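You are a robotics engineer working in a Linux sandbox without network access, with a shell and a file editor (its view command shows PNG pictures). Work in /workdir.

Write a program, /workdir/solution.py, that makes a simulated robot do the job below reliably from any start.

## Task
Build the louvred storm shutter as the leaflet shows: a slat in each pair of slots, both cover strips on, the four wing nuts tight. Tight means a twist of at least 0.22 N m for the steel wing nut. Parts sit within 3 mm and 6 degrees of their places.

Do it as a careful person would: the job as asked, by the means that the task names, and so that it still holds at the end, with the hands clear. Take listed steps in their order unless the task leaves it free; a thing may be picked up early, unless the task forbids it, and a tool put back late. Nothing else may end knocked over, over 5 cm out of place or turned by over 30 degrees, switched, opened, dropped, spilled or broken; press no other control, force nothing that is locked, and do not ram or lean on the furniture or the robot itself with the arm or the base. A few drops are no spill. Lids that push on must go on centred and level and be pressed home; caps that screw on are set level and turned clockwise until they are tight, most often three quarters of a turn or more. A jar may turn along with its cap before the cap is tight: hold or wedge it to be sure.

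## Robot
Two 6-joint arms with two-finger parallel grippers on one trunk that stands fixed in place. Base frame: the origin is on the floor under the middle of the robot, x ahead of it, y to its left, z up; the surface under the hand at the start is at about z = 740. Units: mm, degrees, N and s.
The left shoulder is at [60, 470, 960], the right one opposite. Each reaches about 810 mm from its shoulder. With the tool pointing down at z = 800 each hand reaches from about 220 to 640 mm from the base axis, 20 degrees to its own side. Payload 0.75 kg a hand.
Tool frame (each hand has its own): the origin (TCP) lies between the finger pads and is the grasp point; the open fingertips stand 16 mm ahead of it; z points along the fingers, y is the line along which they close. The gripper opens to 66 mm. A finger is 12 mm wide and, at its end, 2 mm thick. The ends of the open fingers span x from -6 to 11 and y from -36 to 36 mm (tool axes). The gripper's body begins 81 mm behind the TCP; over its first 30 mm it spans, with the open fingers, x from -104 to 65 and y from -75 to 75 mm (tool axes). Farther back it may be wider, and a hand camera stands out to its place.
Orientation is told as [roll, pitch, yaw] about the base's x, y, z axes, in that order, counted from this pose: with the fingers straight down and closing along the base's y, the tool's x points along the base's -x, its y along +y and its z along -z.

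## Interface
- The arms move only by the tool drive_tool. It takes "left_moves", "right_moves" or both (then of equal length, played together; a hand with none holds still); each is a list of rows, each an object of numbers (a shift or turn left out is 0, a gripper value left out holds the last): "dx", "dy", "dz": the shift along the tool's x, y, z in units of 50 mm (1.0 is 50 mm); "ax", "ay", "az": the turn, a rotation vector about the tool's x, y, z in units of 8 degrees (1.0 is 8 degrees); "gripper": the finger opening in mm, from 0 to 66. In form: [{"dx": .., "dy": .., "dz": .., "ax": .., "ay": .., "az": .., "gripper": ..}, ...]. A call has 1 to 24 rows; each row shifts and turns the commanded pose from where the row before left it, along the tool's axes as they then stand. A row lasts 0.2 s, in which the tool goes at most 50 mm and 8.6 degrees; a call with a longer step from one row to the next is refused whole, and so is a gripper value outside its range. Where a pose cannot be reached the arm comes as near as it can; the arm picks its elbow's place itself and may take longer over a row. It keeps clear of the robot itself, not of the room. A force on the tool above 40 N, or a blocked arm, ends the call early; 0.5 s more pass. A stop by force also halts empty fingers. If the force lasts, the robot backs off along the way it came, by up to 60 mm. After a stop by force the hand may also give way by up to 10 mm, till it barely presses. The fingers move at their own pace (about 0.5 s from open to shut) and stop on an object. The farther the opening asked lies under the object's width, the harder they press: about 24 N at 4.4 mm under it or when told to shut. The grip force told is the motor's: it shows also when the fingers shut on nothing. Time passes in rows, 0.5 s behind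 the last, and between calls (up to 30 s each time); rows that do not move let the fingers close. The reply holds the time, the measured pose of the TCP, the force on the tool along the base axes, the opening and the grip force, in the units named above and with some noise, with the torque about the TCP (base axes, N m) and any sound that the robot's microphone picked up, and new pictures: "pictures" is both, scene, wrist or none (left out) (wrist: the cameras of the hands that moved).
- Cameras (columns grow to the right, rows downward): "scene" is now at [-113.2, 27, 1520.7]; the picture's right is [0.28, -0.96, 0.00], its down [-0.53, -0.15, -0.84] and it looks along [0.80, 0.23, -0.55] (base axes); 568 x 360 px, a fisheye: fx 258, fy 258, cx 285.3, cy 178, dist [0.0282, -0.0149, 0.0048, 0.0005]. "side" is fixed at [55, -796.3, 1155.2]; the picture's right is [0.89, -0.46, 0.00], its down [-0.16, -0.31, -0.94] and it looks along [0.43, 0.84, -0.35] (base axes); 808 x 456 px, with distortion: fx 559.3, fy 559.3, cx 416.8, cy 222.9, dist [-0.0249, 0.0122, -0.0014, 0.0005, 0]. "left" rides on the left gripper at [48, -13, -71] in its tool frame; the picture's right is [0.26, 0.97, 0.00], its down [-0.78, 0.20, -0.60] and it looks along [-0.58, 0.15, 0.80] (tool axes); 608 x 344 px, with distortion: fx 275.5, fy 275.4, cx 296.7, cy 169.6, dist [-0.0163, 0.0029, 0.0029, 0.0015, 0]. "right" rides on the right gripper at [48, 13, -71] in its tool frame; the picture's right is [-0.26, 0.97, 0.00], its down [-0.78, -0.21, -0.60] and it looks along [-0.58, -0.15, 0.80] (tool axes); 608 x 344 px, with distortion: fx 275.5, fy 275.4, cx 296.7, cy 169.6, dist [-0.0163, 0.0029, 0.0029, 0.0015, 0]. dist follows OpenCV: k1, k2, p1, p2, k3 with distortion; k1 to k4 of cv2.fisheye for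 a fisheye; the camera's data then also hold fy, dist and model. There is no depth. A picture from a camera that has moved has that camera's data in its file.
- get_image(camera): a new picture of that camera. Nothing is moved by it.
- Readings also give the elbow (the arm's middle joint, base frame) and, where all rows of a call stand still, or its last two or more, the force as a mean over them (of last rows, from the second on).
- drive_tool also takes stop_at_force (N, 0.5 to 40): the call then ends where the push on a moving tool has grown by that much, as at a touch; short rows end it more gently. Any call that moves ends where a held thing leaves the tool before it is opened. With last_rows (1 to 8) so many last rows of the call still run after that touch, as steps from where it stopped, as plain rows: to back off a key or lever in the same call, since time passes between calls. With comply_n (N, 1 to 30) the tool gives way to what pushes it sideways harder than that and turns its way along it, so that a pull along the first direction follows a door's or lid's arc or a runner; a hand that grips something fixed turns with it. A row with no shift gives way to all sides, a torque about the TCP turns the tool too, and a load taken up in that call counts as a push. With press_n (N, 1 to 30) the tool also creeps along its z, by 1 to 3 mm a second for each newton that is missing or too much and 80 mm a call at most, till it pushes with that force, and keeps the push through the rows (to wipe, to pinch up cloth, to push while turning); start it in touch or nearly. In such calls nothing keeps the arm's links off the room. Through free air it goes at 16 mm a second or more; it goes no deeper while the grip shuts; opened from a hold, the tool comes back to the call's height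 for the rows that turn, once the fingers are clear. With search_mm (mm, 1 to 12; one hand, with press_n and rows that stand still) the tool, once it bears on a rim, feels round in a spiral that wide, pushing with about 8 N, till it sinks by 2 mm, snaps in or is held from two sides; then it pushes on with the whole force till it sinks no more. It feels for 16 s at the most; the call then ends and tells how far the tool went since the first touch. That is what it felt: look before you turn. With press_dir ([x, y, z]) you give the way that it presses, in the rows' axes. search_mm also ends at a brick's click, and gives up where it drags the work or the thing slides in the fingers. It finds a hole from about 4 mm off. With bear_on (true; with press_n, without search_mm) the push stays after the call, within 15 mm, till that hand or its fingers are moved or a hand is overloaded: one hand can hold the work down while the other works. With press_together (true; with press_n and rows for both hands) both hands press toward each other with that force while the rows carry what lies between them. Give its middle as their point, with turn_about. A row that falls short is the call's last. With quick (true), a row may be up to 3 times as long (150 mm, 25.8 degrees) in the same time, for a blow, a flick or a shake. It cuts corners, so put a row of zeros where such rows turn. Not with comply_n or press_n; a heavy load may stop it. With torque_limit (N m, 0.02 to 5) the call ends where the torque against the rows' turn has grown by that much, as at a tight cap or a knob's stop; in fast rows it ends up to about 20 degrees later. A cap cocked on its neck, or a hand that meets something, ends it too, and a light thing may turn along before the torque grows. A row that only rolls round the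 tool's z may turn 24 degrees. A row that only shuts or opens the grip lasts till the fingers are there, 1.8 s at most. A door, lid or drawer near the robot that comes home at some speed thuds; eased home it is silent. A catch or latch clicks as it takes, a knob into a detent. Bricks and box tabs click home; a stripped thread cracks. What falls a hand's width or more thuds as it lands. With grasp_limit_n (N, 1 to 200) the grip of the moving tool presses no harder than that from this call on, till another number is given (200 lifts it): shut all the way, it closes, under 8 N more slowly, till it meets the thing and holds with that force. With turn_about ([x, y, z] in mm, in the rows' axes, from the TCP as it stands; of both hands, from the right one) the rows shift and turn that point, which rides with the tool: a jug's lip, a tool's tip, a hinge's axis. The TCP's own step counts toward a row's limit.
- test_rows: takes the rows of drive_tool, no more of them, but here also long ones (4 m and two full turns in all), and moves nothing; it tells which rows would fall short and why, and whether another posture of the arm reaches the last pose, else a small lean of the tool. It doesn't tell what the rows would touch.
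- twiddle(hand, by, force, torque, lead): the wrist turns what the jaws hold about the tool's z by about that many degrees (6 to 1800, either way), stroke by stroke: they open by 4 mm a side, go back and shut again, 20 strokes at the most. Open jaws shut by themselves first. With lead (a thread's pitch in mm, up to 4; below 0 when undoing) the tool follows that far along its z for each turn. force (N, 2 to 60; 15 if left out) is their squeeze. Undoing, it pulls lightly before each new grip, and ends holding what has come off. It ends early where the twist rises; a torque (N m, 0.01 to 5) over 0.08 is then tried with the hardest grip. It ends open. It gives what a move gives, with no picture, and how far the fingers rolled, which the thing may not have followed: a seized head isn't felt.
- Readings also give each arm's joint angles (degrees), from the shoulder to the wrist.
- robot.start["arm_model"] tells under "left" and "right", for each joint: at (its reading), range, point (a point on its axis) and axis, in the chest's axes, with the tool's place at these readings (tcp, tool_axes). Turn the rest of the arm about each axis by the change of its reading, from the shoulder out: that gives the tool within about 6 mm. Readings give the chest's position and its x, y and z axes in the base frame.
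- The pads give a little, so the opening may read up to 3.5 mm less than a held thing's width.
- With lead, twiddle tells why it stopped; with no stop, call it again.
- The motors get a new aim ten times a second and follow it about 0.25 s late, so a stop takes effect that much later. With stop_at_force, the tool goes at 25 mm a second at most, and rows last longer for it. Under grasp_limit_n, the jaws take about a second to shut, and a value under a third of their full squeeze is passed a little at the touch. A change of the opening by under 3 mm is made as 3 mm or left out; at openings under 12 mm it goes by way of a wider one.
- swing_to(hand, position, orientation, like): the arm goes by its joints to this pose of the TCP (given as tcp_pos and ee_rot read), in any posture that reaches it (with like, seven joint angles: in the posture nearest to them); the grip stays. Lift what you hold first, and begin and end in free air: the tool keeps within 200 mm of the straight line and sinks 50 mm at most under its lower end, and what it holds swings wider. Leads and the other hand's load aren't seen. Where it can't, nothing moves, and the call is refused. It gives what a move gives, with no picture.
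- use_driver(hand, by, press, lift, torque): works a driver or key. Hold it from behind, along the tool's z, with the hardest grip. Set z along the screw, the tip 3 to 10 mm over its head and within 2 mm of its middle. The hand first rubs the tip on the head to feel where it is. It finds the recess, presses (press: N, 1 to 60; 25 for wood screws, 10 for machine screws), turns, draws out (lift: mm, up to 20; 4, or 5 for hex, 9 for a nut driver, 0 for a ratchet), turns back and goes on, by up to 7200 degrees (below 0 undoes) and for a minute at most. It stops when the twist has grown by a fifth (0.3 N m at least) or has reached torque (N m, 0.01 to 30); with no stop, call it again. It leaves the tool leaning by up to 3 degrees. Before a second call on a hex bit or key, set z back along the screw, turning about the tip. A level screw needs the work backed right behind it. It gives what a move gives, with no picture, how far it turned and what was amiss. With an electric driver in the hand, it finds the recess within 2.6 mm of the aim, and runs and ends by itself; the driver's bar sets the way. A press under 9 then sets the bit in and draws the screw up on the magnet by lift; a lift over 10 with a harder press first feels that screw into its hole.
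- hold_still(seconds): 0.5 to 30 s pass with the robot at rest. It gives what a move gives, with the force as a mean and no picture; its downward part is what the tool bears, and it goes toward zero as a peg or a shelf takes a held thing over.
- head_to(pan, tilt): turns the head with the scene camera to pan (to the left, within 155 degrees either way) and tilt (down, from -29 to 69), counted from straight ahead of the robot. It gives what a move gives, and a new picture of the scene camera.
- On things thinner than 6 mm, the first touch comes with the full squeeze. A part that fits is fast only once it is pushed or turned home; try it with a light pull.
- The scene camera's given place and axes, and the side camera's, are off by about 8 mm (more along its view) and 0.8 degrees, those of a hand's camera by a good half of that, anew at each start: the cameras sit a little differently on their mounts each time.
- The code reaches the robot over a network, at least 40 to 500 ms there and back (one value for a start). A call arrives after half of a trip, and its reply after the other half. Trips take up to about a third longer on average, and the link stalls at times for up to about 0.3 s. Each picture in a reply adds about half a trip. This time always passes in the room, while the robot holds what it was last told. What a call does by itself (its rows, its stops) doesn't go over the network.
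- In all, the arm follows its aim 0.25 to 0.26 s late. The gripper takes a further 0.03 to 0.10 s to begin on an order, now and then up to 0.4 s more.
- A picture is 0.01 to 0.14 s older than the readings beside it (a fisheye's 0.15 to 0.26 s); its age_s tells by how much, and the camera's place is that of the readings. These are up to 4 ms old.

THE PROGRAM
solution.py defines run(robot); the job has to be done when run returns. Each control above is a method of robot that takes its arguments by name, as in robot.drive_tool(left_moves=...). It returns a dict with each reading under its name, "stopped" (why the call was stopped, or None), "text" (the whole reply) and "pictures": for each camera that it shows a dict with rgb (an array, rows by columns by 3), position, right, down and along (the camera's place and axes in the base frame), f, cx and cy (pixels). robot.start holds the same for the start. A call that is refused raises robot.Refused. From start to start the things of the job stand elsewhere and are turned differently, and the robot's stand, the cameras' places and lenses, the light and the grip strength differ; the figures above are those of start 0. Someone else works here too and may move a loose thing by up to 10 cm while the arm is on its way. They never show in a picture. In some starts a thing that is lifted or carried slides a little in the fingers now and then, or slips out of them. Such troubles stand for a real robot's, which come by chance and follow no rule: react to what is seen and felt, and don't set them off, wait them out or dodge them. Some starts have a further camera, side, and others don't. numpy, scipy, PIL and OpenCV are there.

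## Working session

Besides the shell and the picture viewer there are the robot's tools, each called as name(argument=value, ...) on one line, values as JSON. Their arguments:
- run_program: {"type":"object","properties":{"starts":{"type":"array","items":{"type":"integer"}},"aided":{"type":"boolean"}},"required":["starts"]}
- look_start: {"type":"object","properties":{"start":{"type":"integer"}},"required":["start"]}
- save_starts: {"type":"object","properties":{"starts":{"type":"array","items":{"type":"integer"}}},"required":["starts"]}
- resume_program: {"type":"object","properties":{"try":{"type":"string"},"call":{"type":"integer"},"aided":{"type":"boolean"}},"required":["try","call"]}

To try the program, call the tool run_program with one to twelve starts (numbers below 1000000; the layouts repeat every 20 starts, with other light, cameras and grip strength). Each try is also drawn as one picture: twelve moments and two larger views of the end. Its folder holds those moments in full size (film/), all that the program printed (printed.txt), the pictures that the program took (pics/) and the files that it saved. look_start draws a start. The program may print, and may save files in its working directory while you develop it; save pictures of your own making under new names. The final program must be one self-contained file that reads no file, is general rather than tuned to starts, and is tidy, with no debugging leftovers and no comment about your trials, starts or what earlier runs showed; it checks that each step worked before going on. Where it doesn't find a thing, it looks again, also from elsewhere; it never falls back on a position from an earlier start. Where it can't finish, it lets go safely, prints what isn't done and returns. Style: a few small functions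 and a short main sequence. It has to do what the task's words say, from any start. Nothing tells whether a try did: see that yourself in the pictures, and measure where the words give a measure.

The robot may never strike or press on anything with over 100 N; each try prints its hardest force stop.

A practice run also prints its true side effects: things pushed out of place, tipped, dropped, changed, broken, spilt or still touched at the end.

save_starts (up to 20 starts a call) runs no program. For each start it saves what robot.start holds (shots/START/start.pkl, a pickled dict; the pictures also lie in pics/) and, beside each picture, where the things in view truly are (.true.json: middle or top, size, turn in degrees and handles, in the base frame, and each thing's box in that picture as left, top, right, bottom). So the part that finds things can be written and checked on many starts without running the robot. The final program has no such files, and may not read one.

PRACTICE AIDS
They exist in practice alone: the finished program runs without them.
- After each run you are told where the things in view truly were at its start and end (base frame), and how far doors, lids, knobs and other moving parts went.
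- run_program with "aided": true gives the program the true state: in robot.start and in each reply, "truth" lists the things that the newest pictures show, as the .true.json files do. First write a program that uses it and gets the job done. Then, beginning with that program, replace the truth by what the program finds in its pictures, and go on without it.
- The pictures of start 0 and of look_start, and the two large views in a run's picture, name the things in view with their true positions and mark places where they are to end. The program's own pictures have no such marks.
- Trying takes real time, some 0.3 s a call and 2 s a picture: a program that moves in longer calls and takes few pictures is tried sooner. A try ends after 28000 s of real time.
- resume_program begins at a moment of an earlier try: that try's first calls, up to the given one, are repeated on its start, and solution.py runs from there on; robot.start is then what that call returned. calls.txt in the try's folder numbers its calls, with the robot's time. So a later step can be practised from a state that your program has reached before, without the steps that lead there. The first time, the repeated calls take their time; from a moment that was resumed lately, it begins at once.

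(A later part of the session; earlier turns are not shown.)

```bash
cd /workdir && cat src/h_steps.py src/z_main.py dev.py solution.py sol_full.py ana.py t22.py t28.py cropsk.py
```

```text
# ---------------------------------------------------------------- the steps


def carry(arm, *poses, step=3):
    arm.line(*(pose @ inv(arm.held) for pose in poses), step=step)
    note("carry", untwist(inv(poses[-1]) @ arm.load.pose), arm.force)


def is_seated(bench, part, spread, slant):
    """Whether a part shows within 2.5 mm of its place in the frame."""
    arm, views = bench.nearer_arm(part.pose), []
    for _ in range(2):
        views = [bench.view(arm, part, views, slant)]
        bench.follow_frame(arm, views)
        fit = part.kind.fit(views, bench.frame @ part.pose, spread, (6, 4, 2.5, 2), bench.screens(arm, part))
        note("seated", part.kind.name, untwist(inv(bench.frame @ part.pose) @ fit.pose), fit.hits, fit.overall)
        sketch(views[0], [(part.kind, fit.pose)])
        if fit.overall > 0.6 and part.kind.apart(fit.pose, bench.frame @ part.pose) < 2.5:
            return True
    return False


def release_home(bench, arm, seat, depth, spread, slant):
    """Lets the held part slide to its seat, and helps it with the shut fingers if it sticks."""
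    part, way = Part(arm.load.kind, seat), arm.load.pose
    pushed = shift(*(bench.frame @ seat - way)[:3, 3]) @ way
    above, home = (pushed @ shift(z=depth + z) @ inv(arm.held) for z in (45, -3))
    let_go(arm)
    bench.built.append(part)
    for _ in range(3):
        if is_seated(bench, part, spread, slant):
            return
        note("NOT SEATED")
        arm.grip(0)
        arm.travel(above)
        arm.settle(above, 1)
        arm.line(home, above, step=4)
    bench.built.remove(part)
    raise Failed(f"the {part.kind.name} does not sit in its place")


def slat_paths(seat):
    """One end dips into its slot and leans on the slot's end; then the other end follows. The fingers stop short of the seat.
    The aim is a little low, since the slots' lower lips guide the slat in."""
    def at(end, aside, back, tilt):
        corner = shift(99 * end, 0, -24)
        return seat @ shift(aside * end, -1.2 if back > 40 else 0, back) @ corner @ turn(tilt * end * Y) @ inv(corner)

    return [Path([at(end, *stage) @ turn(flip * Z) for stage in ((-2.5, 90, 3.5), (-2.5, 60, 3.5), (-2.5, 46, 3.5), (4, 46, 3.5), (3.5, 44, 0), (1, short, 0))], short - 25)
            for end in (1, -1) for short in (25, 30, 35) for flip in (0, 180)]


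def strip_paths(x):
    """A strip that the arm cannot reach when level is rolled towards the robot."""
    return [Path([shift(x, 0, STUD_TOP + z) @ turn(-roll * Y) @ turn(yaw * Z) for z in (20, 2.5, -6 if roll else -19)], roll)
            for roll in (0, 6, 12, 17, 22) for yaw in (90, -90)]


def fit_slat(bench, slot):
    seat = shift(0, slot, 23.3) @ turn(45 * X)
    arm, (start, mouth, dipped, leaning, level, end) = line_up(bench, SLAT, slat_paths(seat))
    ok = steady(arm, mouth, 1)
    note("mouth", ok, untwist(inv(mouth) @ arm.load.pose))
    for stage in ((dipped,), (leaning, level), (end,)):
        carry(arm, *stage, step=2.5)
        if SLAT.apart(arm.load.pose, stage[-1]) > 9:
            break
    else:
        check_hold(bench, arm)
        note("in", untwist(inv(end) @ arm.load.pose))
        if SLAT.apart(arm.load.pose, end) < 9:
            return release_home(bench, arm, seat, 17, (0.3, 0.3, 3, 0.3, 1, 0.1), 25)
    carry(arm, arm.load.pose @ shift(z=25), start, step=6)
    raise Failed("the slat does not enter its slots")


def feel_for(arm, mouth, stride):
    """Holds the part over its mouth, then over places round it, one after the other."""
    for angle in (None, None, 0, 120, 240, 60, 180, 300):
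        pose = mouth if angle is None else shift(*turn(angle * Z)[:3, 0] * stride) @ mouth
        ok = steady(arm, pose, 0.6)
        note("mouth", angle, ok, untwist(inv(pose) @ arm.load.pose))
        yield pose


def fit_strip(bench, x):
    arm, (start, mouth, end) = line_up(bench, STRIP, strip_paths(x))
    for pose in feel_for(arm, mouth, 0.9):
        carry(arm, shift(z=-9) @ pose, step=2.5)
        if (pose - arm.load.pose)[2, 3] > 5.5:
            carry(arm, end)
            check_hold(bench, arm)
            note("in", untwist(inv(end) @ arm.load.pose))
            if STRIP.apart(arm.load.pose, end) < 6:
                return release_home(bench, arm, shift(x, 0, FRAME_TOP) @ turn(90 * Z), 9.5, (1, 1, 3, 3, 1, 0.3), 70)
            break
    carry(arm, shift(z=25) @ arm.load.pose, start, step=6)
    raise Failed("the cover strip does not go onto its studs")


def nut_paths(stud):
    """The nut comes down on its stud and is turned a little, to catch the thread."""
    return [Path([shift(*stud, STUD_TOP + z) @ turn((yaw - spin) * Z) for z, spin in ((22, 0), (2.5, 0), (0, 30))]) for yaw in range(0, 360, 10)]


def start_nut(bench, stud):
    arm, (start, mouth, _) = line_up(bench, NUT, nut_paths(stud))
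    for pose in feel_for(arm, mouth, 1.5):
        pressed = [shift(z=-6) @ pose @ turn(-spin * Z) for spin in range(0, 31, 5)]
        carry(arm, pressed[0], step=2)
        carry(arm, *pressed[1:])
        low = arm.load.pose
        carry(arm, shift(z=9) @ pressed[-1])
        note("pull", (arm.load.pose - low)[2, 3], low[2, 3])
        if (arm.load.pose - low)[2, 3] < 2.5:
            carry(arm, low)
            nut = Part(NUT, shift(*stud, STUD_TOP - 1) @ turn(heading((inv(bench.frame) @ low)[:2, 0]) * Z))
            let_go(arm)
            bench.built.append(nut)
            return nut
    carry(arm, start)
    raise Failed("the wing nut does not catch its thread")


def fork(arm, place, lean, roll, back=0):
    """The tool's pose with the fingers astride the nut at this place; it leans away from the shoulder."""
    bearing = heading((place - arm.base)[:2, 3])
    return shift(*place[:3, 3] + 12.5 * Z) @ turn(bearing * Z) @ turn(-lean * Y) @ DOWN @ turn(roll * Z) @ shift(z=-10.5 - back)


def fork_way(bench, place):
    """The arm that can roll its fingers round a nut with the least lean, and that lean."""
    for lean, arm in itertools.product(range(45), bench.arms):
        poses = [fork(arm, place, lean, roll, back) for roll in range(-160, 76, 47) for back in (0, 25)]
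        if all(arm.slack(pose) > 3 and gap(apply(pose, BODY_POINTS), [arm.leaflet]) > 10 for pose in poses):
            return arm, lean
    raise Failed("no hand can turn the wing nut")


def tighten(bench, nut, limit=0.45):
    """Spins a nut down by its wings, half a turn to a stroke, until it resists with the twist that is wanted."""
    arm, lean = fork_way(bench, bench.frame @ nut.pose)
    roll = wrap(heading((bench.frame @ nut.pose - arm.base)[:2, 3]) - heading(nut.pose[:2, 0]) + 70, 180) - 70
    note("fork", arm.name, lean, roll)
    arm.grip(28)
    arm.travel(fork(arm, bench.frame @ nut.pose, lean, roll, 25))
    for stroke in range(18):
        at = functools.partial(fork, arm, bench.frame @ nut.pose, lean)
        arm.settle(at(roll, 25), 1.5)
        arm.line(at(roll), step=5)
        arm.settle(at(roll), 1, tries=4)
        e = untwist(inv(at(roll)) @ arm.pose)
        arm.grip(21)
        free = arm.follow([arm.joints_for(at(r)) for r in np.arange(roll + 8, 76, 8)], torque_limit=0.12)
        note("stroke", stroke, e, free, arm.q[5], arm.torque, arm.force, arm.opening, untwist(inv(at(0)) @ arm.pose)[:3])
        if stroke % 4 == 0 or not free:
            sketch(arm.look(), [(NUT, bench.frame @ nut.pose)])
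        roll = 75 if free else untwist(inv(at(0)) @ arm.pose)[5]
        while not free and roll < 160 and arm.torque < limit:
            roll += 2
            arm.follow([arm.joints_for(at(roll))])
            note("  twist", roll, arm.q[5], arm.torque, arm.force, arm.opening, untwist(inv(at(0)) @ arm.pose)[:3])
        tight = arm.torque >= limit
        arm.follow([arm.joints_for(at(r)) for r in np.linspace(roll, max(roll - 60, -165), 9)[1:]])
        arm.grip(28)
        arm.line(at(max(roll - 60, -165), 25))
        nut.pose[2, 3] = max(STRIP_TOP, nut.pose[2, 3] - 0.625)
        if tight:
            return
        roll = wrap(roll - 55 + 70.1, 180) - 70.1
        arm.follow([arm.joints_for(at(roll, 25))])
    raise Failed("the wing nut does not get tight")


def prepare(bench, robot):
    """Finds the frame, and then where the hands truly are."""
    for arm in bench.arms:
        arm.follow([arm.rest_posture], gripper=66)
    view, frame = find_frame(robot)
    leaflet = find_leaflet(view, frame)
    for arm in bench.arms:
        arm.base, arm.leaflet = inv(frame) @ arm.shoulder, leaflet
    for arm in bench.arms:
        calibrate(arm)
"""Development helpers: joins the source parts, logs, checkpoints."""
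import glob, pickle, sys, os, types, numpy as np
np.set_printoptions(suppress=True, linewidth=170, precision=2)
LOG=[None]; CALLS=[0]
def note(*a):
    s=' '.join(str(np.round(x,2)) if isinstance(x,(float,np.ndarray,np.floating)) else str(x) for x in a)
    if LOG[0]: LOG[0].write(f'[{CALLS[0]}] {s}\n'); LOG[0].flush()
    else: print(s)
def load():
    m=types.ModuleType('core'); m.note=note; m.sketch=sketch; sys.modules['core']=m
    for f in sorted(glob.glob('/workdir/src/*.py')): exec(compile(open(f).read(),f,'exec'),m.__dict__)
    m.View.__getstate__=lambda v:{'lens':v.lens,'pose':v.pose}
    def vcopy(v):
        w=object.__new__(m.View); w.__dict__.update(v.__dict__); return w
    m.View.__copy__=vcopy
    m.View.__setstate__=lambda v,d:v.__init__(d['lens'],d['pose'])
    m.Kind.__getstate__=lambda k:{'name':k.name}
    return m
class Spy:
    def __init__(s,robot,calls=0):
        s._r=robot; s.start=robot.start; s.Refused=robot.Refused; CALLS[0]=calls; LOG[0]=open('log.txt','w'); s.last=robot.start
    def __getattr__(s,n):
        def f(**k):
            CALLS[0]+=1; r=getattr(s._r,n)(**k)
            if 'left_tcp_pos' in r: s.last=r
            if r.get('stopped'): note('STOP',n,r['stopped'])
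            if 'sound' in r or 'heard' in r: note('SOUND',r.get('sound'),r.get('heard'))
            return r
        return f
    def __getstate__(s): return {}
    def __setstate__(s,d): pass
def save(name,obj):
    BENCH[0]=obj
    pickle.dump((CALLS[0],obj),open(name+'.pkl','wb')); note('checkpoint',name,CALLS[0])
def restore(path): return pickle.load(open(path,'rb'))
SK=[0]; BENCH=[None]
def sketch(view,items,zoom=2):
    import cv2,core
    im=cv2.resize(view.lens['rgb'][...,::-1],None,fx=zoom,fy=zoom,interpolation=cv2.INTER_CUBIC)
    for m,P in items:
        seen,pts,_=m.visible(view,P)
        for u in view.project(core.apply(P,pts[seen])): cv2.circle(im,tuple(((u+.5)*zoom).astype(int)),1,(0,0,255),-1)
    SK[0]+=1; cv2.imwrite(f'sk{CALLS[0]:04d}_{SK[0]}.jpg',im)
    if BENCH[0]: pickle.dump((view.lens,view.pose,[P for m,P in items],BENCH[0]),open(f'sk{CALLS[0]:04d}_{SK[0]}.pkl','wb'))
def relink(b,robot=None):
    import core
    K={k.name:k for k in vars(core).values() if isinstance(k,core.Kind)}
    for a in b.arms:
        a.robot=robot
        if hasattr(a,'bias'): a.command=a.command-a.bias; del a.bias
    for p in b.loose+b.built+[a.load for a in b.arms if a.load]: p.kind=K[p.kind.name]
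    return b
def resume(robot,name):
    t=robot.start['time']
    for f in sorted(glob.glob(f'/workdir/runs/*/{name}.pkl'),reverse=True):
        n,b=restore(f)
        if any(abs(a.reply['time']-t)<1.5 and np.allclose(a.reply['left_tcp_pos'],robot.start['left_tcp_pos'],atol=1.5) for a in b.arms):
            for a in b.arms:
                if not hasattr(a,'lens'):
                    import core; from t20 import pic; a.lens=core.View(pic(sorted(glob.glob(os.path.dirname(f)+f'/pics/*{a.name}.png'))[0]),None)
            robot=Spy(robot,n); BENCH[0]=b; note('resumed',f); return robot,relink(b,robot),os.path.dirname(f)
    raise SystemExit('no checkpoint')
def trace():
    import core
    out=open('trace.txt','w'); send=core.Arm.send
    def f(a,commands,gripper=None,**o):
        goal=commands[-1]+core.sag(commands[-1]); r=send(a,commands,gripper,**o); p=a.pose
        out.write(f"[{CALLS[0]}] {a.name[0]} n{len(commands)} g{gripper} q{np.round(a.q,2)} e{np.round(a.q-goal,2)} p{np.round(p[:3,3],1)} low{a.points(p)[:,2].min():.0f} F{a.force} M{a.reply[a.name+'_moment']} o{a.opening}\n".replace('  ',' ').replace('  ',' ')); out.flush(); return r
    core.Arm.send=f

def _lens_state(v):
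    return {k:x for k,x in v.__dict__.items() if k not in ('rgb',)}
import sys,pickle,traceback; sys.path.insert(0,'/workdir')
import dev; from dev import note,sketch
c=dev.load(); from core import *
def attempt(b,name,f,*a):
    for k in range(3):
        try: r=f(b,*a); dev.save(name,b); return r
        except Failed as e:
            note('FAILED',name,e); print('failed',name,e)
            if not any(x.load for x in b.arms) or k==2: raise
def run(robot):
    try:
        robot=dev.Spy(robot,0); dev.trace(); b=Bench(robot)
        prepare(b,robot); b.survey()
        note('found',[sum(p.kind is k for p in b.loose) for k in (SLAT,STRIP,NUT)])
        dev.save('surveyed',b)
        for i,x in enumerate((108,-108)): attempt(b,f'strip{i}',fit_strip,x)
        for i,s in enumerate(STUDS[:2]):
            nut=attempt(b,f'nut{i}',start_nut,s)
            attempt(b,f'tight{i}',tighten,nut,(0.45,1.5)[i])
    except Exception: note(traceback.format_exc()); print('EXCEPTION')
import sys,pickle,traceback; sys.path.insert(0,'/workdir')
import dev; from dev import note,sketch
c=dev.load(); from core import *
def attempt(b,name,f,*a):
    for k in range(3):
        try: f(b,*a); dev.save(name,b); return
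        except Failed as e:
            note('FAILED',name,e); print('failed',name,e)
            if not any(x.load for x in b.arms) or k==2: raise
def run(robot):
    try:
        robot=dev.Spy(robot,0); dev.trace(); b=Bench(robot)
        prepare(b,robot); b.survey()
        note('found',[sum(p.kind is k for p in b.loose) for k in (SLAT,STRIP,NUT)])
        dev.save('surveyed',b)
        for i,slot in enumerate(SLOTS): attempt(b,f'slat{i}',fit_slat,slot)
        for i,x in enumerate((108,-108)): attempt(b,f'strip{i}',fit_strip,x)
    except Exception: note(traceback.format_exc()); print('EXCEPTION')
# offline helpers: views of a finished run in the calibrated world
import dev,pickle,glob,re,os,sys; c=dev.load(); from core import *
from t20 import pic
import numpy as np
def bench_at(run,name):
    n,b=dev.restore(f'{run}/{name}.pkl'); return dev.relink(b)
def nominal(run,arm):
    st=int(run.split('start')[-1])%20
    class R: start=pickle.load(open(f'shots/{st}/start.pkl','rb'))
    return Arm(R,arm.name).mount
def view_of(run,b,f):
    arm=b.left if 'left' in f else b.right; p=pic(f if '/' in f else f'{run}/pics/{f}')
    q=inverse(inv(arm.shoulder)@told_pose(p)@inv(nominal(run,arm)))
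    return View(p,arm.pose_at(q)@arm.mount)
def q_at(run,call,side):
    q=None
    for l in open(f'{run}/trace.txt'):
        m=re.match(r'\[(\d+)\] (.) .*? q\[(.*?)\]',l)
        if int(m[1])<=call and m[2]==side: q=np.array(m[3].split(),float)
    return q
def pics_by_call(run):
    calls=[int(l.split()[0]) for l in open(f'{run}/calls.txt') if 'get_image' in l]
    files=sorted([f for f in glob.glob(f'{run}/pics/*.png') if ('left' in f or 'right' in f) and not os.path.basename(f).startswith('000')],key=lambda f:int(os.path.basename(f).split('_')[0]))
    return dict(zip(calls[::-1],files[::-1]))
def shots(run,pattern='*'):
    out=[]
    for f in sorted(glob.glob(f'{run}/sk{pattern}.pkl')):
        lens,pose,P,b=pickle.load(open(f,'rb')); out.append((f[-14:-4],View(lens,pose),P,dev.relink(b)))
    return out
# offline: which ways exist in each layout
import dev,pickle,sys,time,json,glob; c=dev.load(); from core import *
from truth import truth
def bench_for(st):
    class R: start=pickle.load(open(f'shots/{st}/start.pkl','rb'))
    b=Bench(R); T=truth(st)
    F=[t for f in glob.glob(f'shots/{st}/pics/*.true.json') for t in json.load(open(f))['things'] if 'frame' in t['name']][0]['centre']
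    for a in b.arms: a.base=shift(-F[0],-F[1],-740)@a.shoulder; a.q=a.rest_posture
    for n,p,yaw in T:
        k=SLAT if 'louvre' in n else STRIP if 'strip' in n else NUT if 'nut' in n else None
        if k: b.loose.append(Part(k,shift(p[0],p[1])@turn(yaw*Z)@k.rests[0][0]))
    return b,F
def plan(b,kind,paths):
    opts=all_options(b.arms,kind); src=[approach(p) for p in b.loose if p.kind is kind]
    pl=list(ways(b,paths,opts))
    if not pl: return 'NONE',None
    w=next(ways(b,src,options_of(pl)),None)
    if w:
        p=[x for x in pl if x.arm is w.arm and x.grip is w.grip][0]
        return f'{w.arm.name[0]}{p.cost:.0f}/{pl[0].arm.name[0]}{pl[0].cost:.0f}'+(f'r{p.path.cost}' if p.path.cost else ''),w.path.part
    w=next(ways(b,src,opts),None)
    if not w: return 'NOPICK',None
    return f'{w.arm.name[0]}{w.cost:.0f}>{pl[0].arm.name[0]}{pl[0].cost:.0f}'+(f'r{pl[0].path.cost}' if pl[0].path.cost else ''),w.path.part
if __name__=='__main__':
  for st in map(int,sys.argv[1:]):
    b,F=bench_for(st); out=[]; t=time.time()
    for slot in SLOTS:
        seat = shift(0, slot, 23.3) @ turn(45 * X)
        s,p=plan(b,SLAT,slat_paths(seat)); out.append(s)
        if p: b.loose.remove(p)
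        b.built.append(Part(SLAT,seat))
    for x in (108,-108):
        s,p=plan(b,STRIP,strip_paths(x)); out.append('| '+s)
        if p: b.loose.remove(p)
    print(st,F[:2],' '.join(out),f'{time.time()-t:.0f}s',flush=True)
from t22 import *
for st in map(int,sys.argv[1:]):
    b,F=bench_for(st); out=[]; t=time.time()
    b.loose=[p for p in b.loose if p.kind is NUT]
    b.built=[Part(SLAT,shift(0, s, 23.3) @ turn(45 * X)) for s in SLOTS]+[Part(STRIP,shift(x, 0, FRAME_TOP) @ turn(90 * Z)) for x in (108,-108)]
    for stud in STUDS:
        s,p=plan(b,NUT,nut_paths(stud))
        try: a,lean=fork_way(b,shift(*stud,STUD_TOP)); a2,l2=fork_way(b,shift(*stud,STRIP_TOP)); s+=f'({a.name[0]}{lean},{l2})'
        except Failed: s+='(nofork)'
        out.append(s)
        if p: b.loose.remove(p)
    print(st,F[:2],' '.join(out),f'{time.time()-t:.0f}s',flush=True)
# crops of sketches about the first item: python cropsk.py out cols half zoom files...
import sys,pickle; from ana import *
out,cols,half,z=sys.argv[1],int(sys.argv[2]),int(sys.argv[3]),int(sys.argv[4]); ims=[]
for f in sys.argv[5:]:
    lens,pose,P,b=pickle.load(open(f[:-3]+'pkl','rb')); v=View(lens,pose); dev.relink(b)
    im=cv2.resize(lens['rgb'][...,::-1],None,fx=z,fy=z,interpolation=cv2.INTER_CUBIC)
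    seen,pts,_=NUT.visible(v,P[0])
    for u in v.project(apply(P[0],pts[seen])): cv2.circle(im,tuple(((u+.5)*z).astype(int)),1,(0,0,255),-1)
    c=((v.project(apply(P[0],[0,0,10])).clip(0,(607,343))+.5)*z).astype(int); h=half*z
    im=np.pad(im,((h,h),(h,h),(0,0)))[c[1]:c[1]+2*h,c[0]:c[0]+2*h].copy(); cv2.putText(im,f.split('/')[-2][-2:]+f.split('/')[-1][2:-4],(4,16),0,.55,(0,255,255),1); ims.append(im)
while len(ims)%cols: ims.append(ims[0]*0)
cv2.imwrite(out,np.vstack([np.hstack(ims[i:i+cols]) for i in range(0,len(ims),cols)]))
```

View /workdir/start0/pics/000_scene.png

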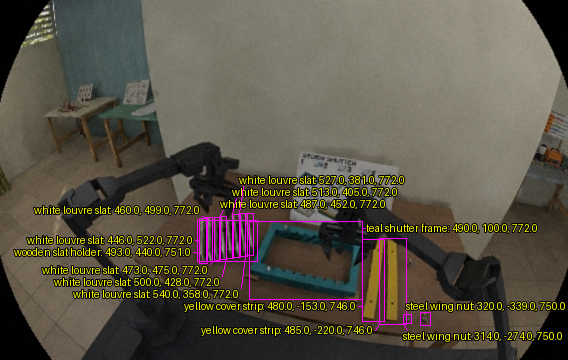

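```bash
cd /workdir && grep -v "calib\|^\[[0-9]*\] \[" runs/022_start18/log.txt | sed -n 1,200p | cut -c1-220 | tail -60; ls runs/022_start18 | head -80
```

```text
[197] carry [-2.28  1.3   6.05  0.41  0.46  0.02] [-1.3 -0.8  7.5]
[207] mouth None True [-0.38  0.11 -0.1   0.09  0.08  0.01]
[208] carry [ 1.12 -0.72 -2.08 -0.33 -0.18  0.  ] [-2.2 -2.3  0.8]
[209] carry [ 0.16 -0.12 -0.22 -0.22 -0.04 -0.18] [-1.2 -1.4  1. ]
[215] hold cover strip right [ 0.75  0.08 -0.79 -0.92 -0.03 -0.12] 404 0.8 0.91
[215] in [-0.43  0.25 -0.21  0.7   0.03 -0.23]
[223] frame [-0.51  0.54  0.07  0.01 -0.    0.13] 11 0.0
[223] seated cover strip [ 0.01 -0.18  0.76 -0.13 -0.05 -0.27] 246 0.95
[223] checkpoint strip0 223
[228] last look cover strip [ 0.34  0.2   0.   -0.   -0.    0.03] 132 1.0 1.0 grip [0.  0.  2.5 0.  0.  0. ] 0.56
[232] down [ 1.51 -0.46 -1.47 -0.03  0.22  0.04] [-1.8 -0.2  0.7]
[239] grip cover strip right [-0.82  0.52 -0.32 -0.2  -0.17 -0.18] 35.0 32.8 [-1.  -0.1 -0.1]
[250] hold cover strip right [ 1.04 -0.36  0.34 -1.86 -0.14  0.15] 401 0.83 0.85
[250] frame [-0.3  -0.77  0.38 -0.04  0.01  0.01] 643 0.72
[265] mouth None False [-1.81  0.62  0.06  0.1   0.33 -0.12]
[266] carry [ 0.21 -0.01  0.52  0.03 -0.09 -0.08] [0.7 0.5 0. ]
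[267] carry [-0.44  0.12  0.77 -0.07 -0.13 -0.02] [-0.4  1.9  0. ]
[274] hold cover strip right [-0.19 -0.37 -1.03  1.16 -0.06  0.02] 374 0.88 0.89
[274] in [-0.12 -0.18  0.32 -1.23 -0.19  0.08]
[281] frame [-0.23  0.45  0.03  0.   -0.    0.04] 162 0.46
[281] seated cover strip [-0.91 -0.01 -0.34 -1.21 -0.17  0.19] 205 0.95
[281] checkpoint strip1 281
[285] last look wing nut [ 0.64 -0.3   0.    0.    0.   -0.42] 51 1.0 1.0 grip [ 0.    0.    4.87  0.   35.    0.  ] 3.24
[288] down [ 1.69 -0.37 -0.94 -0.07  0.07  0.14] [-1.   0.6  0.2]
[291] grip wing nut right [ 0.7  -0.36 -0.45 -0.12 -0.13  0.21] 14.5 32.9 [-0.3 -0.4  1.3]
[303] hold wing nut right [ 3.11 -0.72  2.92 -0.05  1.39  0.06] 31 0.61 0.66
[303] frame [-0.79  0.08 -0.09  0.01  0.    0.06] 179 0.23
[318] mouth None False [-1.78  0.12  5.65  0.18  0.45  0.13]
[319] carry [-2.37  0.38 11.47  0.07  0.85  0.2 ] [-4.5 -5.9 14.6]
[320] STOP drive_tool stopped in row 16 (right hand): the held thing left the tool; the commanded pose is now the measured one
[320] DROP wing nut right [ 94.   111.97  86.54]
[320] FAILED nut0 the wing nut has slipped out of the fingers
[320] Traceback (most recent call last):
  File "solution.py", line 18, in run
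    nut=attempt(b,f'nut{i}',start_nut,s)
  File "solution.py", line 6, in attempt
    try: r=f(b,*a); dev.save(name,b); return r
           ~^^^^^^
  File "/workdir/src/h_steps.py", line 113, in start_nut
    carry(arm, *pressed[1:])
    ~~~~~^^^^^^^^^^^^^^^^^^^
  File "/workdir/src/h_steps.py", line 7, in carry
    arm.line(*(pose @ inv(arm.held) for pose in poses), step=step)
    ~~~~~~~~^^^^^^^^^^^^^^^^^^^^^^^^^^^^^^^^^^^^^^^^^^^^^^^^^^^^^^
  File "/workdir/src/d_arm.py", line 154, in line
    self.follow(path)
    ~~~~~~~~~~~^^^^^^
  File "/workdir/src/d_arm.py", line 145, in follow
    return self.send(rows, **options)
           ~~~~~~~~~^^^^^^^^^^^^^^^^^
  File "/workdir/dev.py", line 67, in f
    goal=commands[-1]+core.sag(commands[-1]); r=send(a,commands,gripper,**o); p=a.pose
                                                ~~~~^^^^^^^^^^^^^^^^^^^^^^^^
  File "/workdir/src/d_arm.py", line 126, in send
    self.take_in(reply)
    ~~~~~~~~~~~~^^^^^^^
  File "/workdir/src/d_arm.py", line 97, in take_in
    raise Failed(f"the {name} has slipped out of the fingers")
core.Failed: the wing nut has slipped out of the fingers

calls.txt
film
film.png
log.txt
pics
printed.txt
sk0166_1.jpg
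sk0166_1.pkl
sk0185_2.jpg
sk0185_2.pkl
sk0188_3.jpg
sk0188_3.pkl
sk0212_4.jpg
sk0212_4.pkl
sk0215_5.jpg
sk0215_5.pkl
sk0223_6.jpg
sk0223_6.pkl
sk0228_7.jpg
sk0228_7.pkl
sk0247_8.jpg
sk0247_8.pkl
sk0250_9.jpg
sk0250_9.pkl
sk0270_10.jpg
sk0270_10.pkl
sk0274_11.jpg
sk0274_11.pkl
sk0281_12.jpg
sk0281_12.pkl
sk0285_13.jpg
sk0285_13.pkl
sk0300_14.jpg
sk0300_14.pkl
sk0303_15.jpg
sk0303_15.pkl
solution.py
strip0.pkl
strip1.pkl
surveyed.pkl
trace.txt
```

```bash
cd /workdir && ls runs | tail -40; ls v | head -50; nproc; free -g
```

```text
004_start4
005_start0
005_start4
006_start4
007_start4
008_start4
009_start4
010_start4
011_start0
011_start18
011_start2
011_start4
012_start4
013_start0
013_start18
013_start2
013_start4
014_start18
015_start18
016_start0
016_start2
016_start4
017_start18
018_start0
018_start18
018_start2
018_start4
019_start0
019_start18
019_start2
019_start4
020_start0
020_start18
020_start2
020_start4
021_start4
022_start0
022_start12
022_start18
022_start2
a.png
o1.txt
rect.png
s2.png
scene.png
scenes0.png
scenes1.png
side.png
side0.png
sk0000_1.jpg
2
               total        used        free      shared  buff/cache   available
Mem:               3           0           3           0           0           3
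Swap:              0           0           0
```

```bash
cd /workdir && export OMP_NUM_THREADS=1 OPENBLAS_NUM_THREADS=1 && python cropsk.py v/a.png 4 40 5 runs/022_start18/sk0285_13.jpg runs/022_start18/sk0300_14.jpg runs/022_start18/sk0303_15.jpg $(ls runs/022_start2/sk*.jpg | tail -n +13 | head -9); grep -n "nut\|mouth\|carry\|pull\|laid" runs/022_start2/log.txt | tail -n +14 | cut -c1-200 | head -40
```

```text
48:[328] hold wing nut right [ 5.26 -0.73 -5.25  0.02  0.9  -0.12] 12 0.17 0.4
49:[332] hold wing nut right [-11.13  -0.54   3.11  -0.04   0.12   0.08] 16 0.14 0.44
50:[336] hold wing nut right [-11.21  -0.27   3.03   0.01  -0.11   0.04] 17 0.09 0.52
51:[340] hold wing nut right [ 8.45 -1.84 -4.89  0.1  -0.96  0.2 ] 15 0.5 0.54
52:[340] FAILED nut0 the wing nut is not to be seen in the hand
53:[352] hold wing nut right [-0.19 -0.28  0.41  0.05  0.11 -0.03] 12 0.6 0.6
54:[354] laid [ 0.19  1.1   1.44  0.17  0.18 -0.  ] [-0.2 -0.6  5.6]
55:[361] last look wing nut [-0.5   0.27  0.   -0.   -0.    0.55] 66 1.0 1.0 grip [   0.      0.      4.87   54.13   -0.   -171.67] 3.67
57:[375] grip wing nut left [ 0.61  1.37  0.21 -0.13  0.1   0.1 ] 15.5 32.8 [-1.2  1.3  1.2]
58:[387] hold wing nut left [ 0.19 -0.24  0.07  0.37  0.22 -0.11] 36 0.8 0.84
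60:[397] mouth None True [ 0.15 -0.26  0.44 -0.1   0.04 -0.07]
61:[398] carry [ 2.29 -0.43  4.67 -0.15 -0.67 -0.19] [ 1.1 -0.3  1.6]
62:[401] carry [ 1.62  7.19  9.24  0.36 -0.9   0.86] [-1.9  1.8  2.2]
63:[402] carry [ 0.71  0.28  1.4   0.09 -0.43 -0.03] [ 6.3 -3.8 -1.1]
64:[402] pull 1.15 69.26
65:[403] carry [ 0.89  2.65  4.45  0.34 -0.4  -0.07] [-2.9  1.5  0.5]
66:[405] checkpoint nut0 405
86:[638] FAILED tight0 the wing nut does not get tight
89:    attempt(b,f'tight{i}',tighten,nut,(0.45,1.5)[i])
95:    raise Failed("the wing nut does not get tight")
96:core.Failed: the wing nut does not get tight
```

View /workdir/v/a.png

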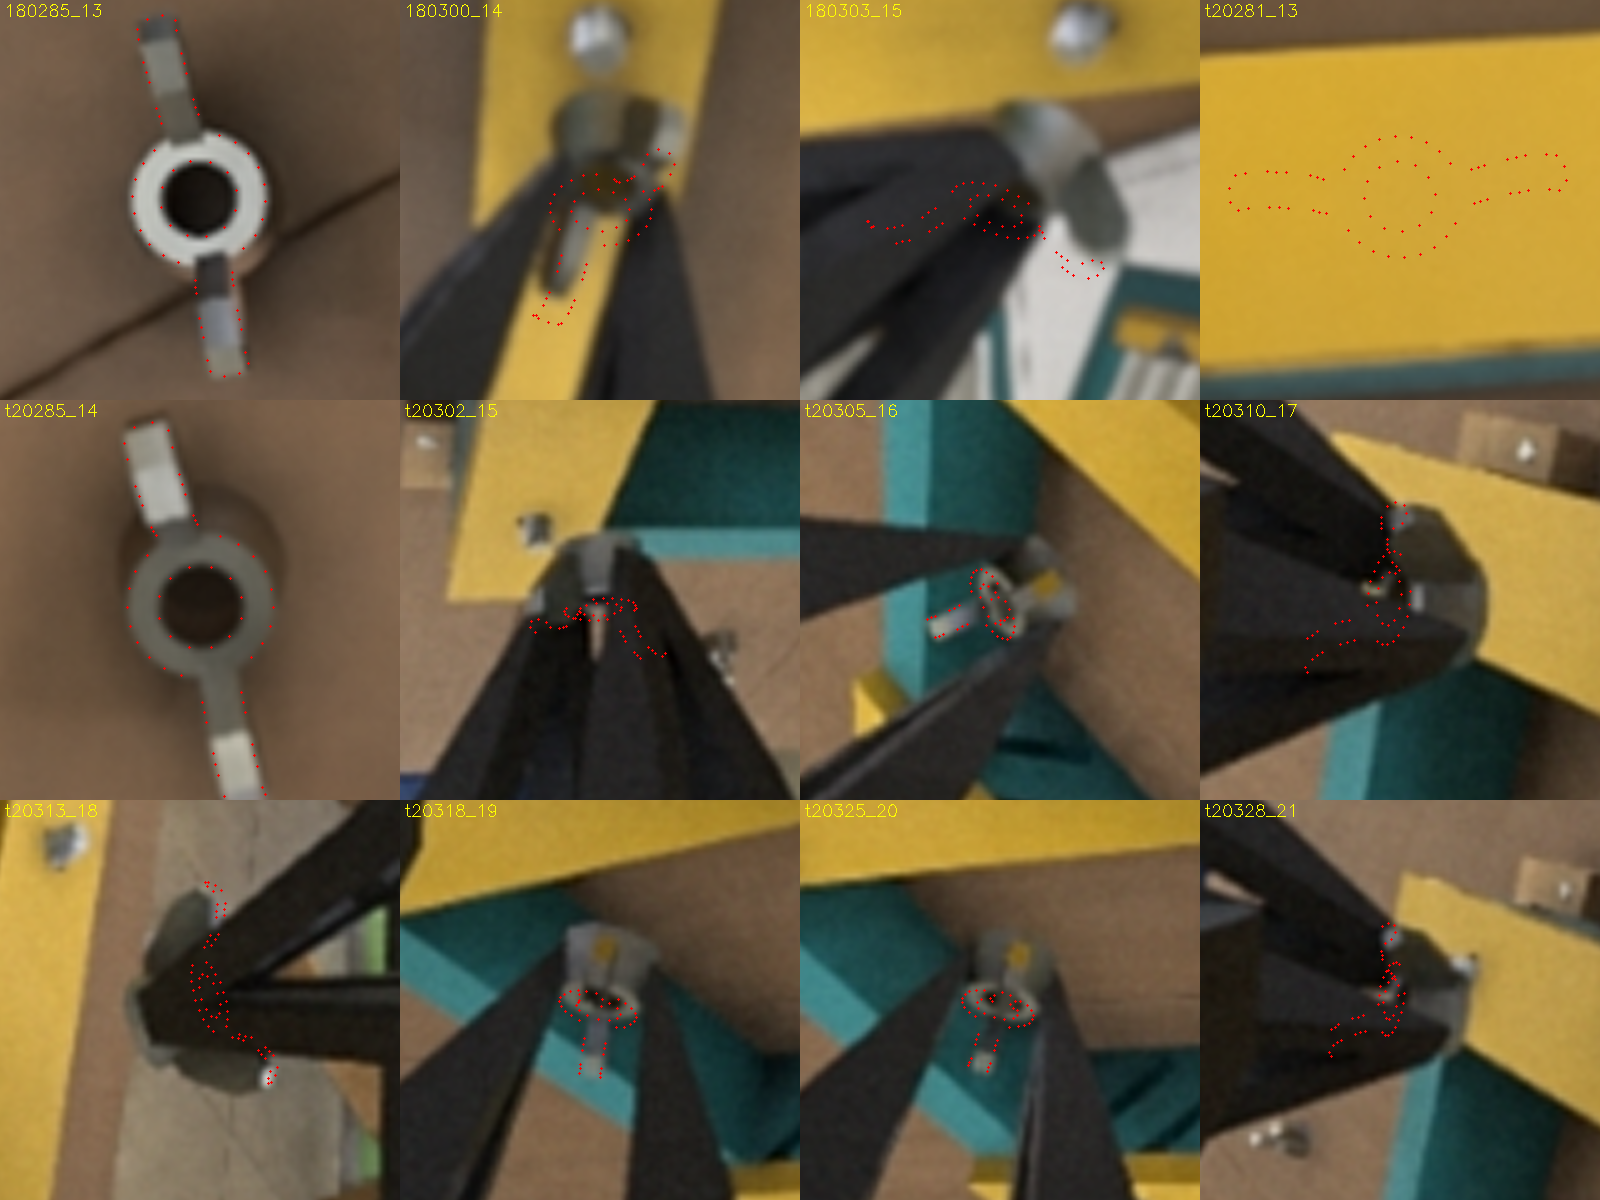

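```bash
cd /workdir && export OMP_NUM_THREADS=1 OPENBLAS_NUM_THREADS=1 && python cropsk.py v/a.png 3 30 8 runs/022_start2/sk0313_18.jpg runs/022_start2/sk0310_17.jpg $(ls runs/022_start2/sk03[3-9]*.jpg | head -7); sed -n 1,400p runs/022_start2/trace.txt | awk -F'[][]' '$2>=288 && $2<=405' | sed 's/q\[.*\] p\[/p[/' | cut -c1-120 | awk 'NR%3==0'
```

```text
[290] r n1 gNone p[ -33.4 -528.4 44.8] low29 F[-0.9 0.6 0.2] M[0.02, 0.01, -0.04] o29.0
[293] r n1 gNone p[ -33.9 -528.3 18.8] low3 F[-0.9 -0.5 0.3] M[-0.03, -0.04, -0.03] o29.0
[296] r n5 gNone p[ -34.9 -527.9 40.9] low23 F[ 0.7 0. -2. ] M[0.01, -0.03, 0.0] o16.0
[299] r n1 gNone p[-107.7 -39.7 113.8] low96 F[1.1 0.4 1.1] M[0.03, 0.01, 0.0] o15.5
[306] l n3 gNone p[-192.4 134.9 219.9] low183 F[ 0.1 1.1 -1.7] M[-0.04, -0.03, -0.03] o66.0
[311] l n15 gNone p[ 8.5 122.6 152.4] low103 F[-5.7 2.1 0.9] M[0.02, -0.04, 0.02] o66.0
[316] l n6 gNone p[-208.6 89.5 181.5] low163 F[ 0.3 -0.2 1. ] M[-0.02, 0.02, 0.04] o66.0
[321] r n1 gNone p[-109.6 -39.8 118.1] low100 F[ 1.3 1. -1.5] M[-0.01, 0.05, 0.0] o15.5
[326] l n13 gNone p[-123.6 170.1 156.3] low117 F[-1.7 0.9 0.2] M[0.01, -0.04, 0.02] o66.0
[333] l n14 gNone p[-167.1 51.4 470.4] low395 F[ 0.8 0. -0.7] M[0.04, 0.01, 0.0] o66.0
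[338] l n3 gNone p[-223.3 91.9 164.9] low131 F[-0.6 0.5 0.5] M[-0.02, 0.02, -0.02] o66.0
[343] r n1 gNone p[-109.2 -38.1 117.3] low99 F[ 3.9 3.6 -1.2] M[-0.01, 0.08, -0.01] o15.5
[348] l n4 gNone p[-293.4 102. 236.2] low201 F[-2.2 1.6 0.4] M[-0.01, 0.02, 0.05] o66.0
[353] r n4 gNone p[-110.2 -37.9 80.9] low63 F[0.1 0.8 1.1] M[-0.02, 0.02, 0.01] o15.5
[356] r n5 gNone p[-110.2 -37.9 119.7] low104 F[ 0.4 0.7 -0.6] M[0.0, -0.01, 0.0] o25.5
[359] l n3 gNone p[-119.1 -31.2 130.3] low116 F[ 0.2 -0.8 0.5] M[-0.02, 0.06, 0.04] o66.0
[364] l n1 gNone p[-118.8 -28.1 93.9] low80 F[-2. 5. 0.3] M[0.01, -0.03, 0.03] o29.0
[367] l n1 gNone p[-117.9 -31.5 96. ] low82 F[-0.1 0.3 0.6] M[0.01, 0.0, 0.0] o29.0
[370] l n1 gNone p[-117.4 -33.2 72.9] low59 F[ 0.2 -0.3 0.1] M[0.01, 0.01, -0.03] o29.0
[373] l n1 gNone p[-116.3 -31.9 71.3] low57 F[ 0.7 0.1 -0.7] M[-0.06, -0.02, -0.03] o29.0
[376] l n4 gNone p[-118.7 -31. 92.8] low76 F[-0.7 -0.2 -1.5] M[-0.03, 0.03, -0.02] o15.5
[379] l n2 gNone p[ 96.4 124.1 102.8] low87 F[-4. 4. 0.4] M[0.0, 0.05, -0.01] o15.5
[384] r n9 gNone p[ 92.7 -8.4 158.9] low96 F[ 3.8 2.1 -1.1] M[0.01, -0.06, -0.01] o65.5
[389] l n1 gNone p[ 95.9 124.4 79.7] low64 F[0.6 1.9 0.2] M[0.1, 0.07, -0.01] o14.5
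[392] l n1 gNone p[ 95.4 124.5 80. ] low64 F[-3.7 2.1 -0.7] M[-0.01, -0.04, 0.01] o14.5
[395] l n1 gNone p[ 96.4 124.3 80.6] low64 F[-1. -0.9 -1.1] M[0.04, 0.05, -0.02] o14.5
[398] l n4 gNone p[ 98.4 122.4 80.6] low65 F[ 1.1 -0.3 1.6] M[0.01, 0.06, 0.0] o14.5
[403] l n3 gNone p[108.5 133. 89.6] low74 F[-2.9 1.5 0.5] M[0.02, 0.01, -0.06] o13.0
```

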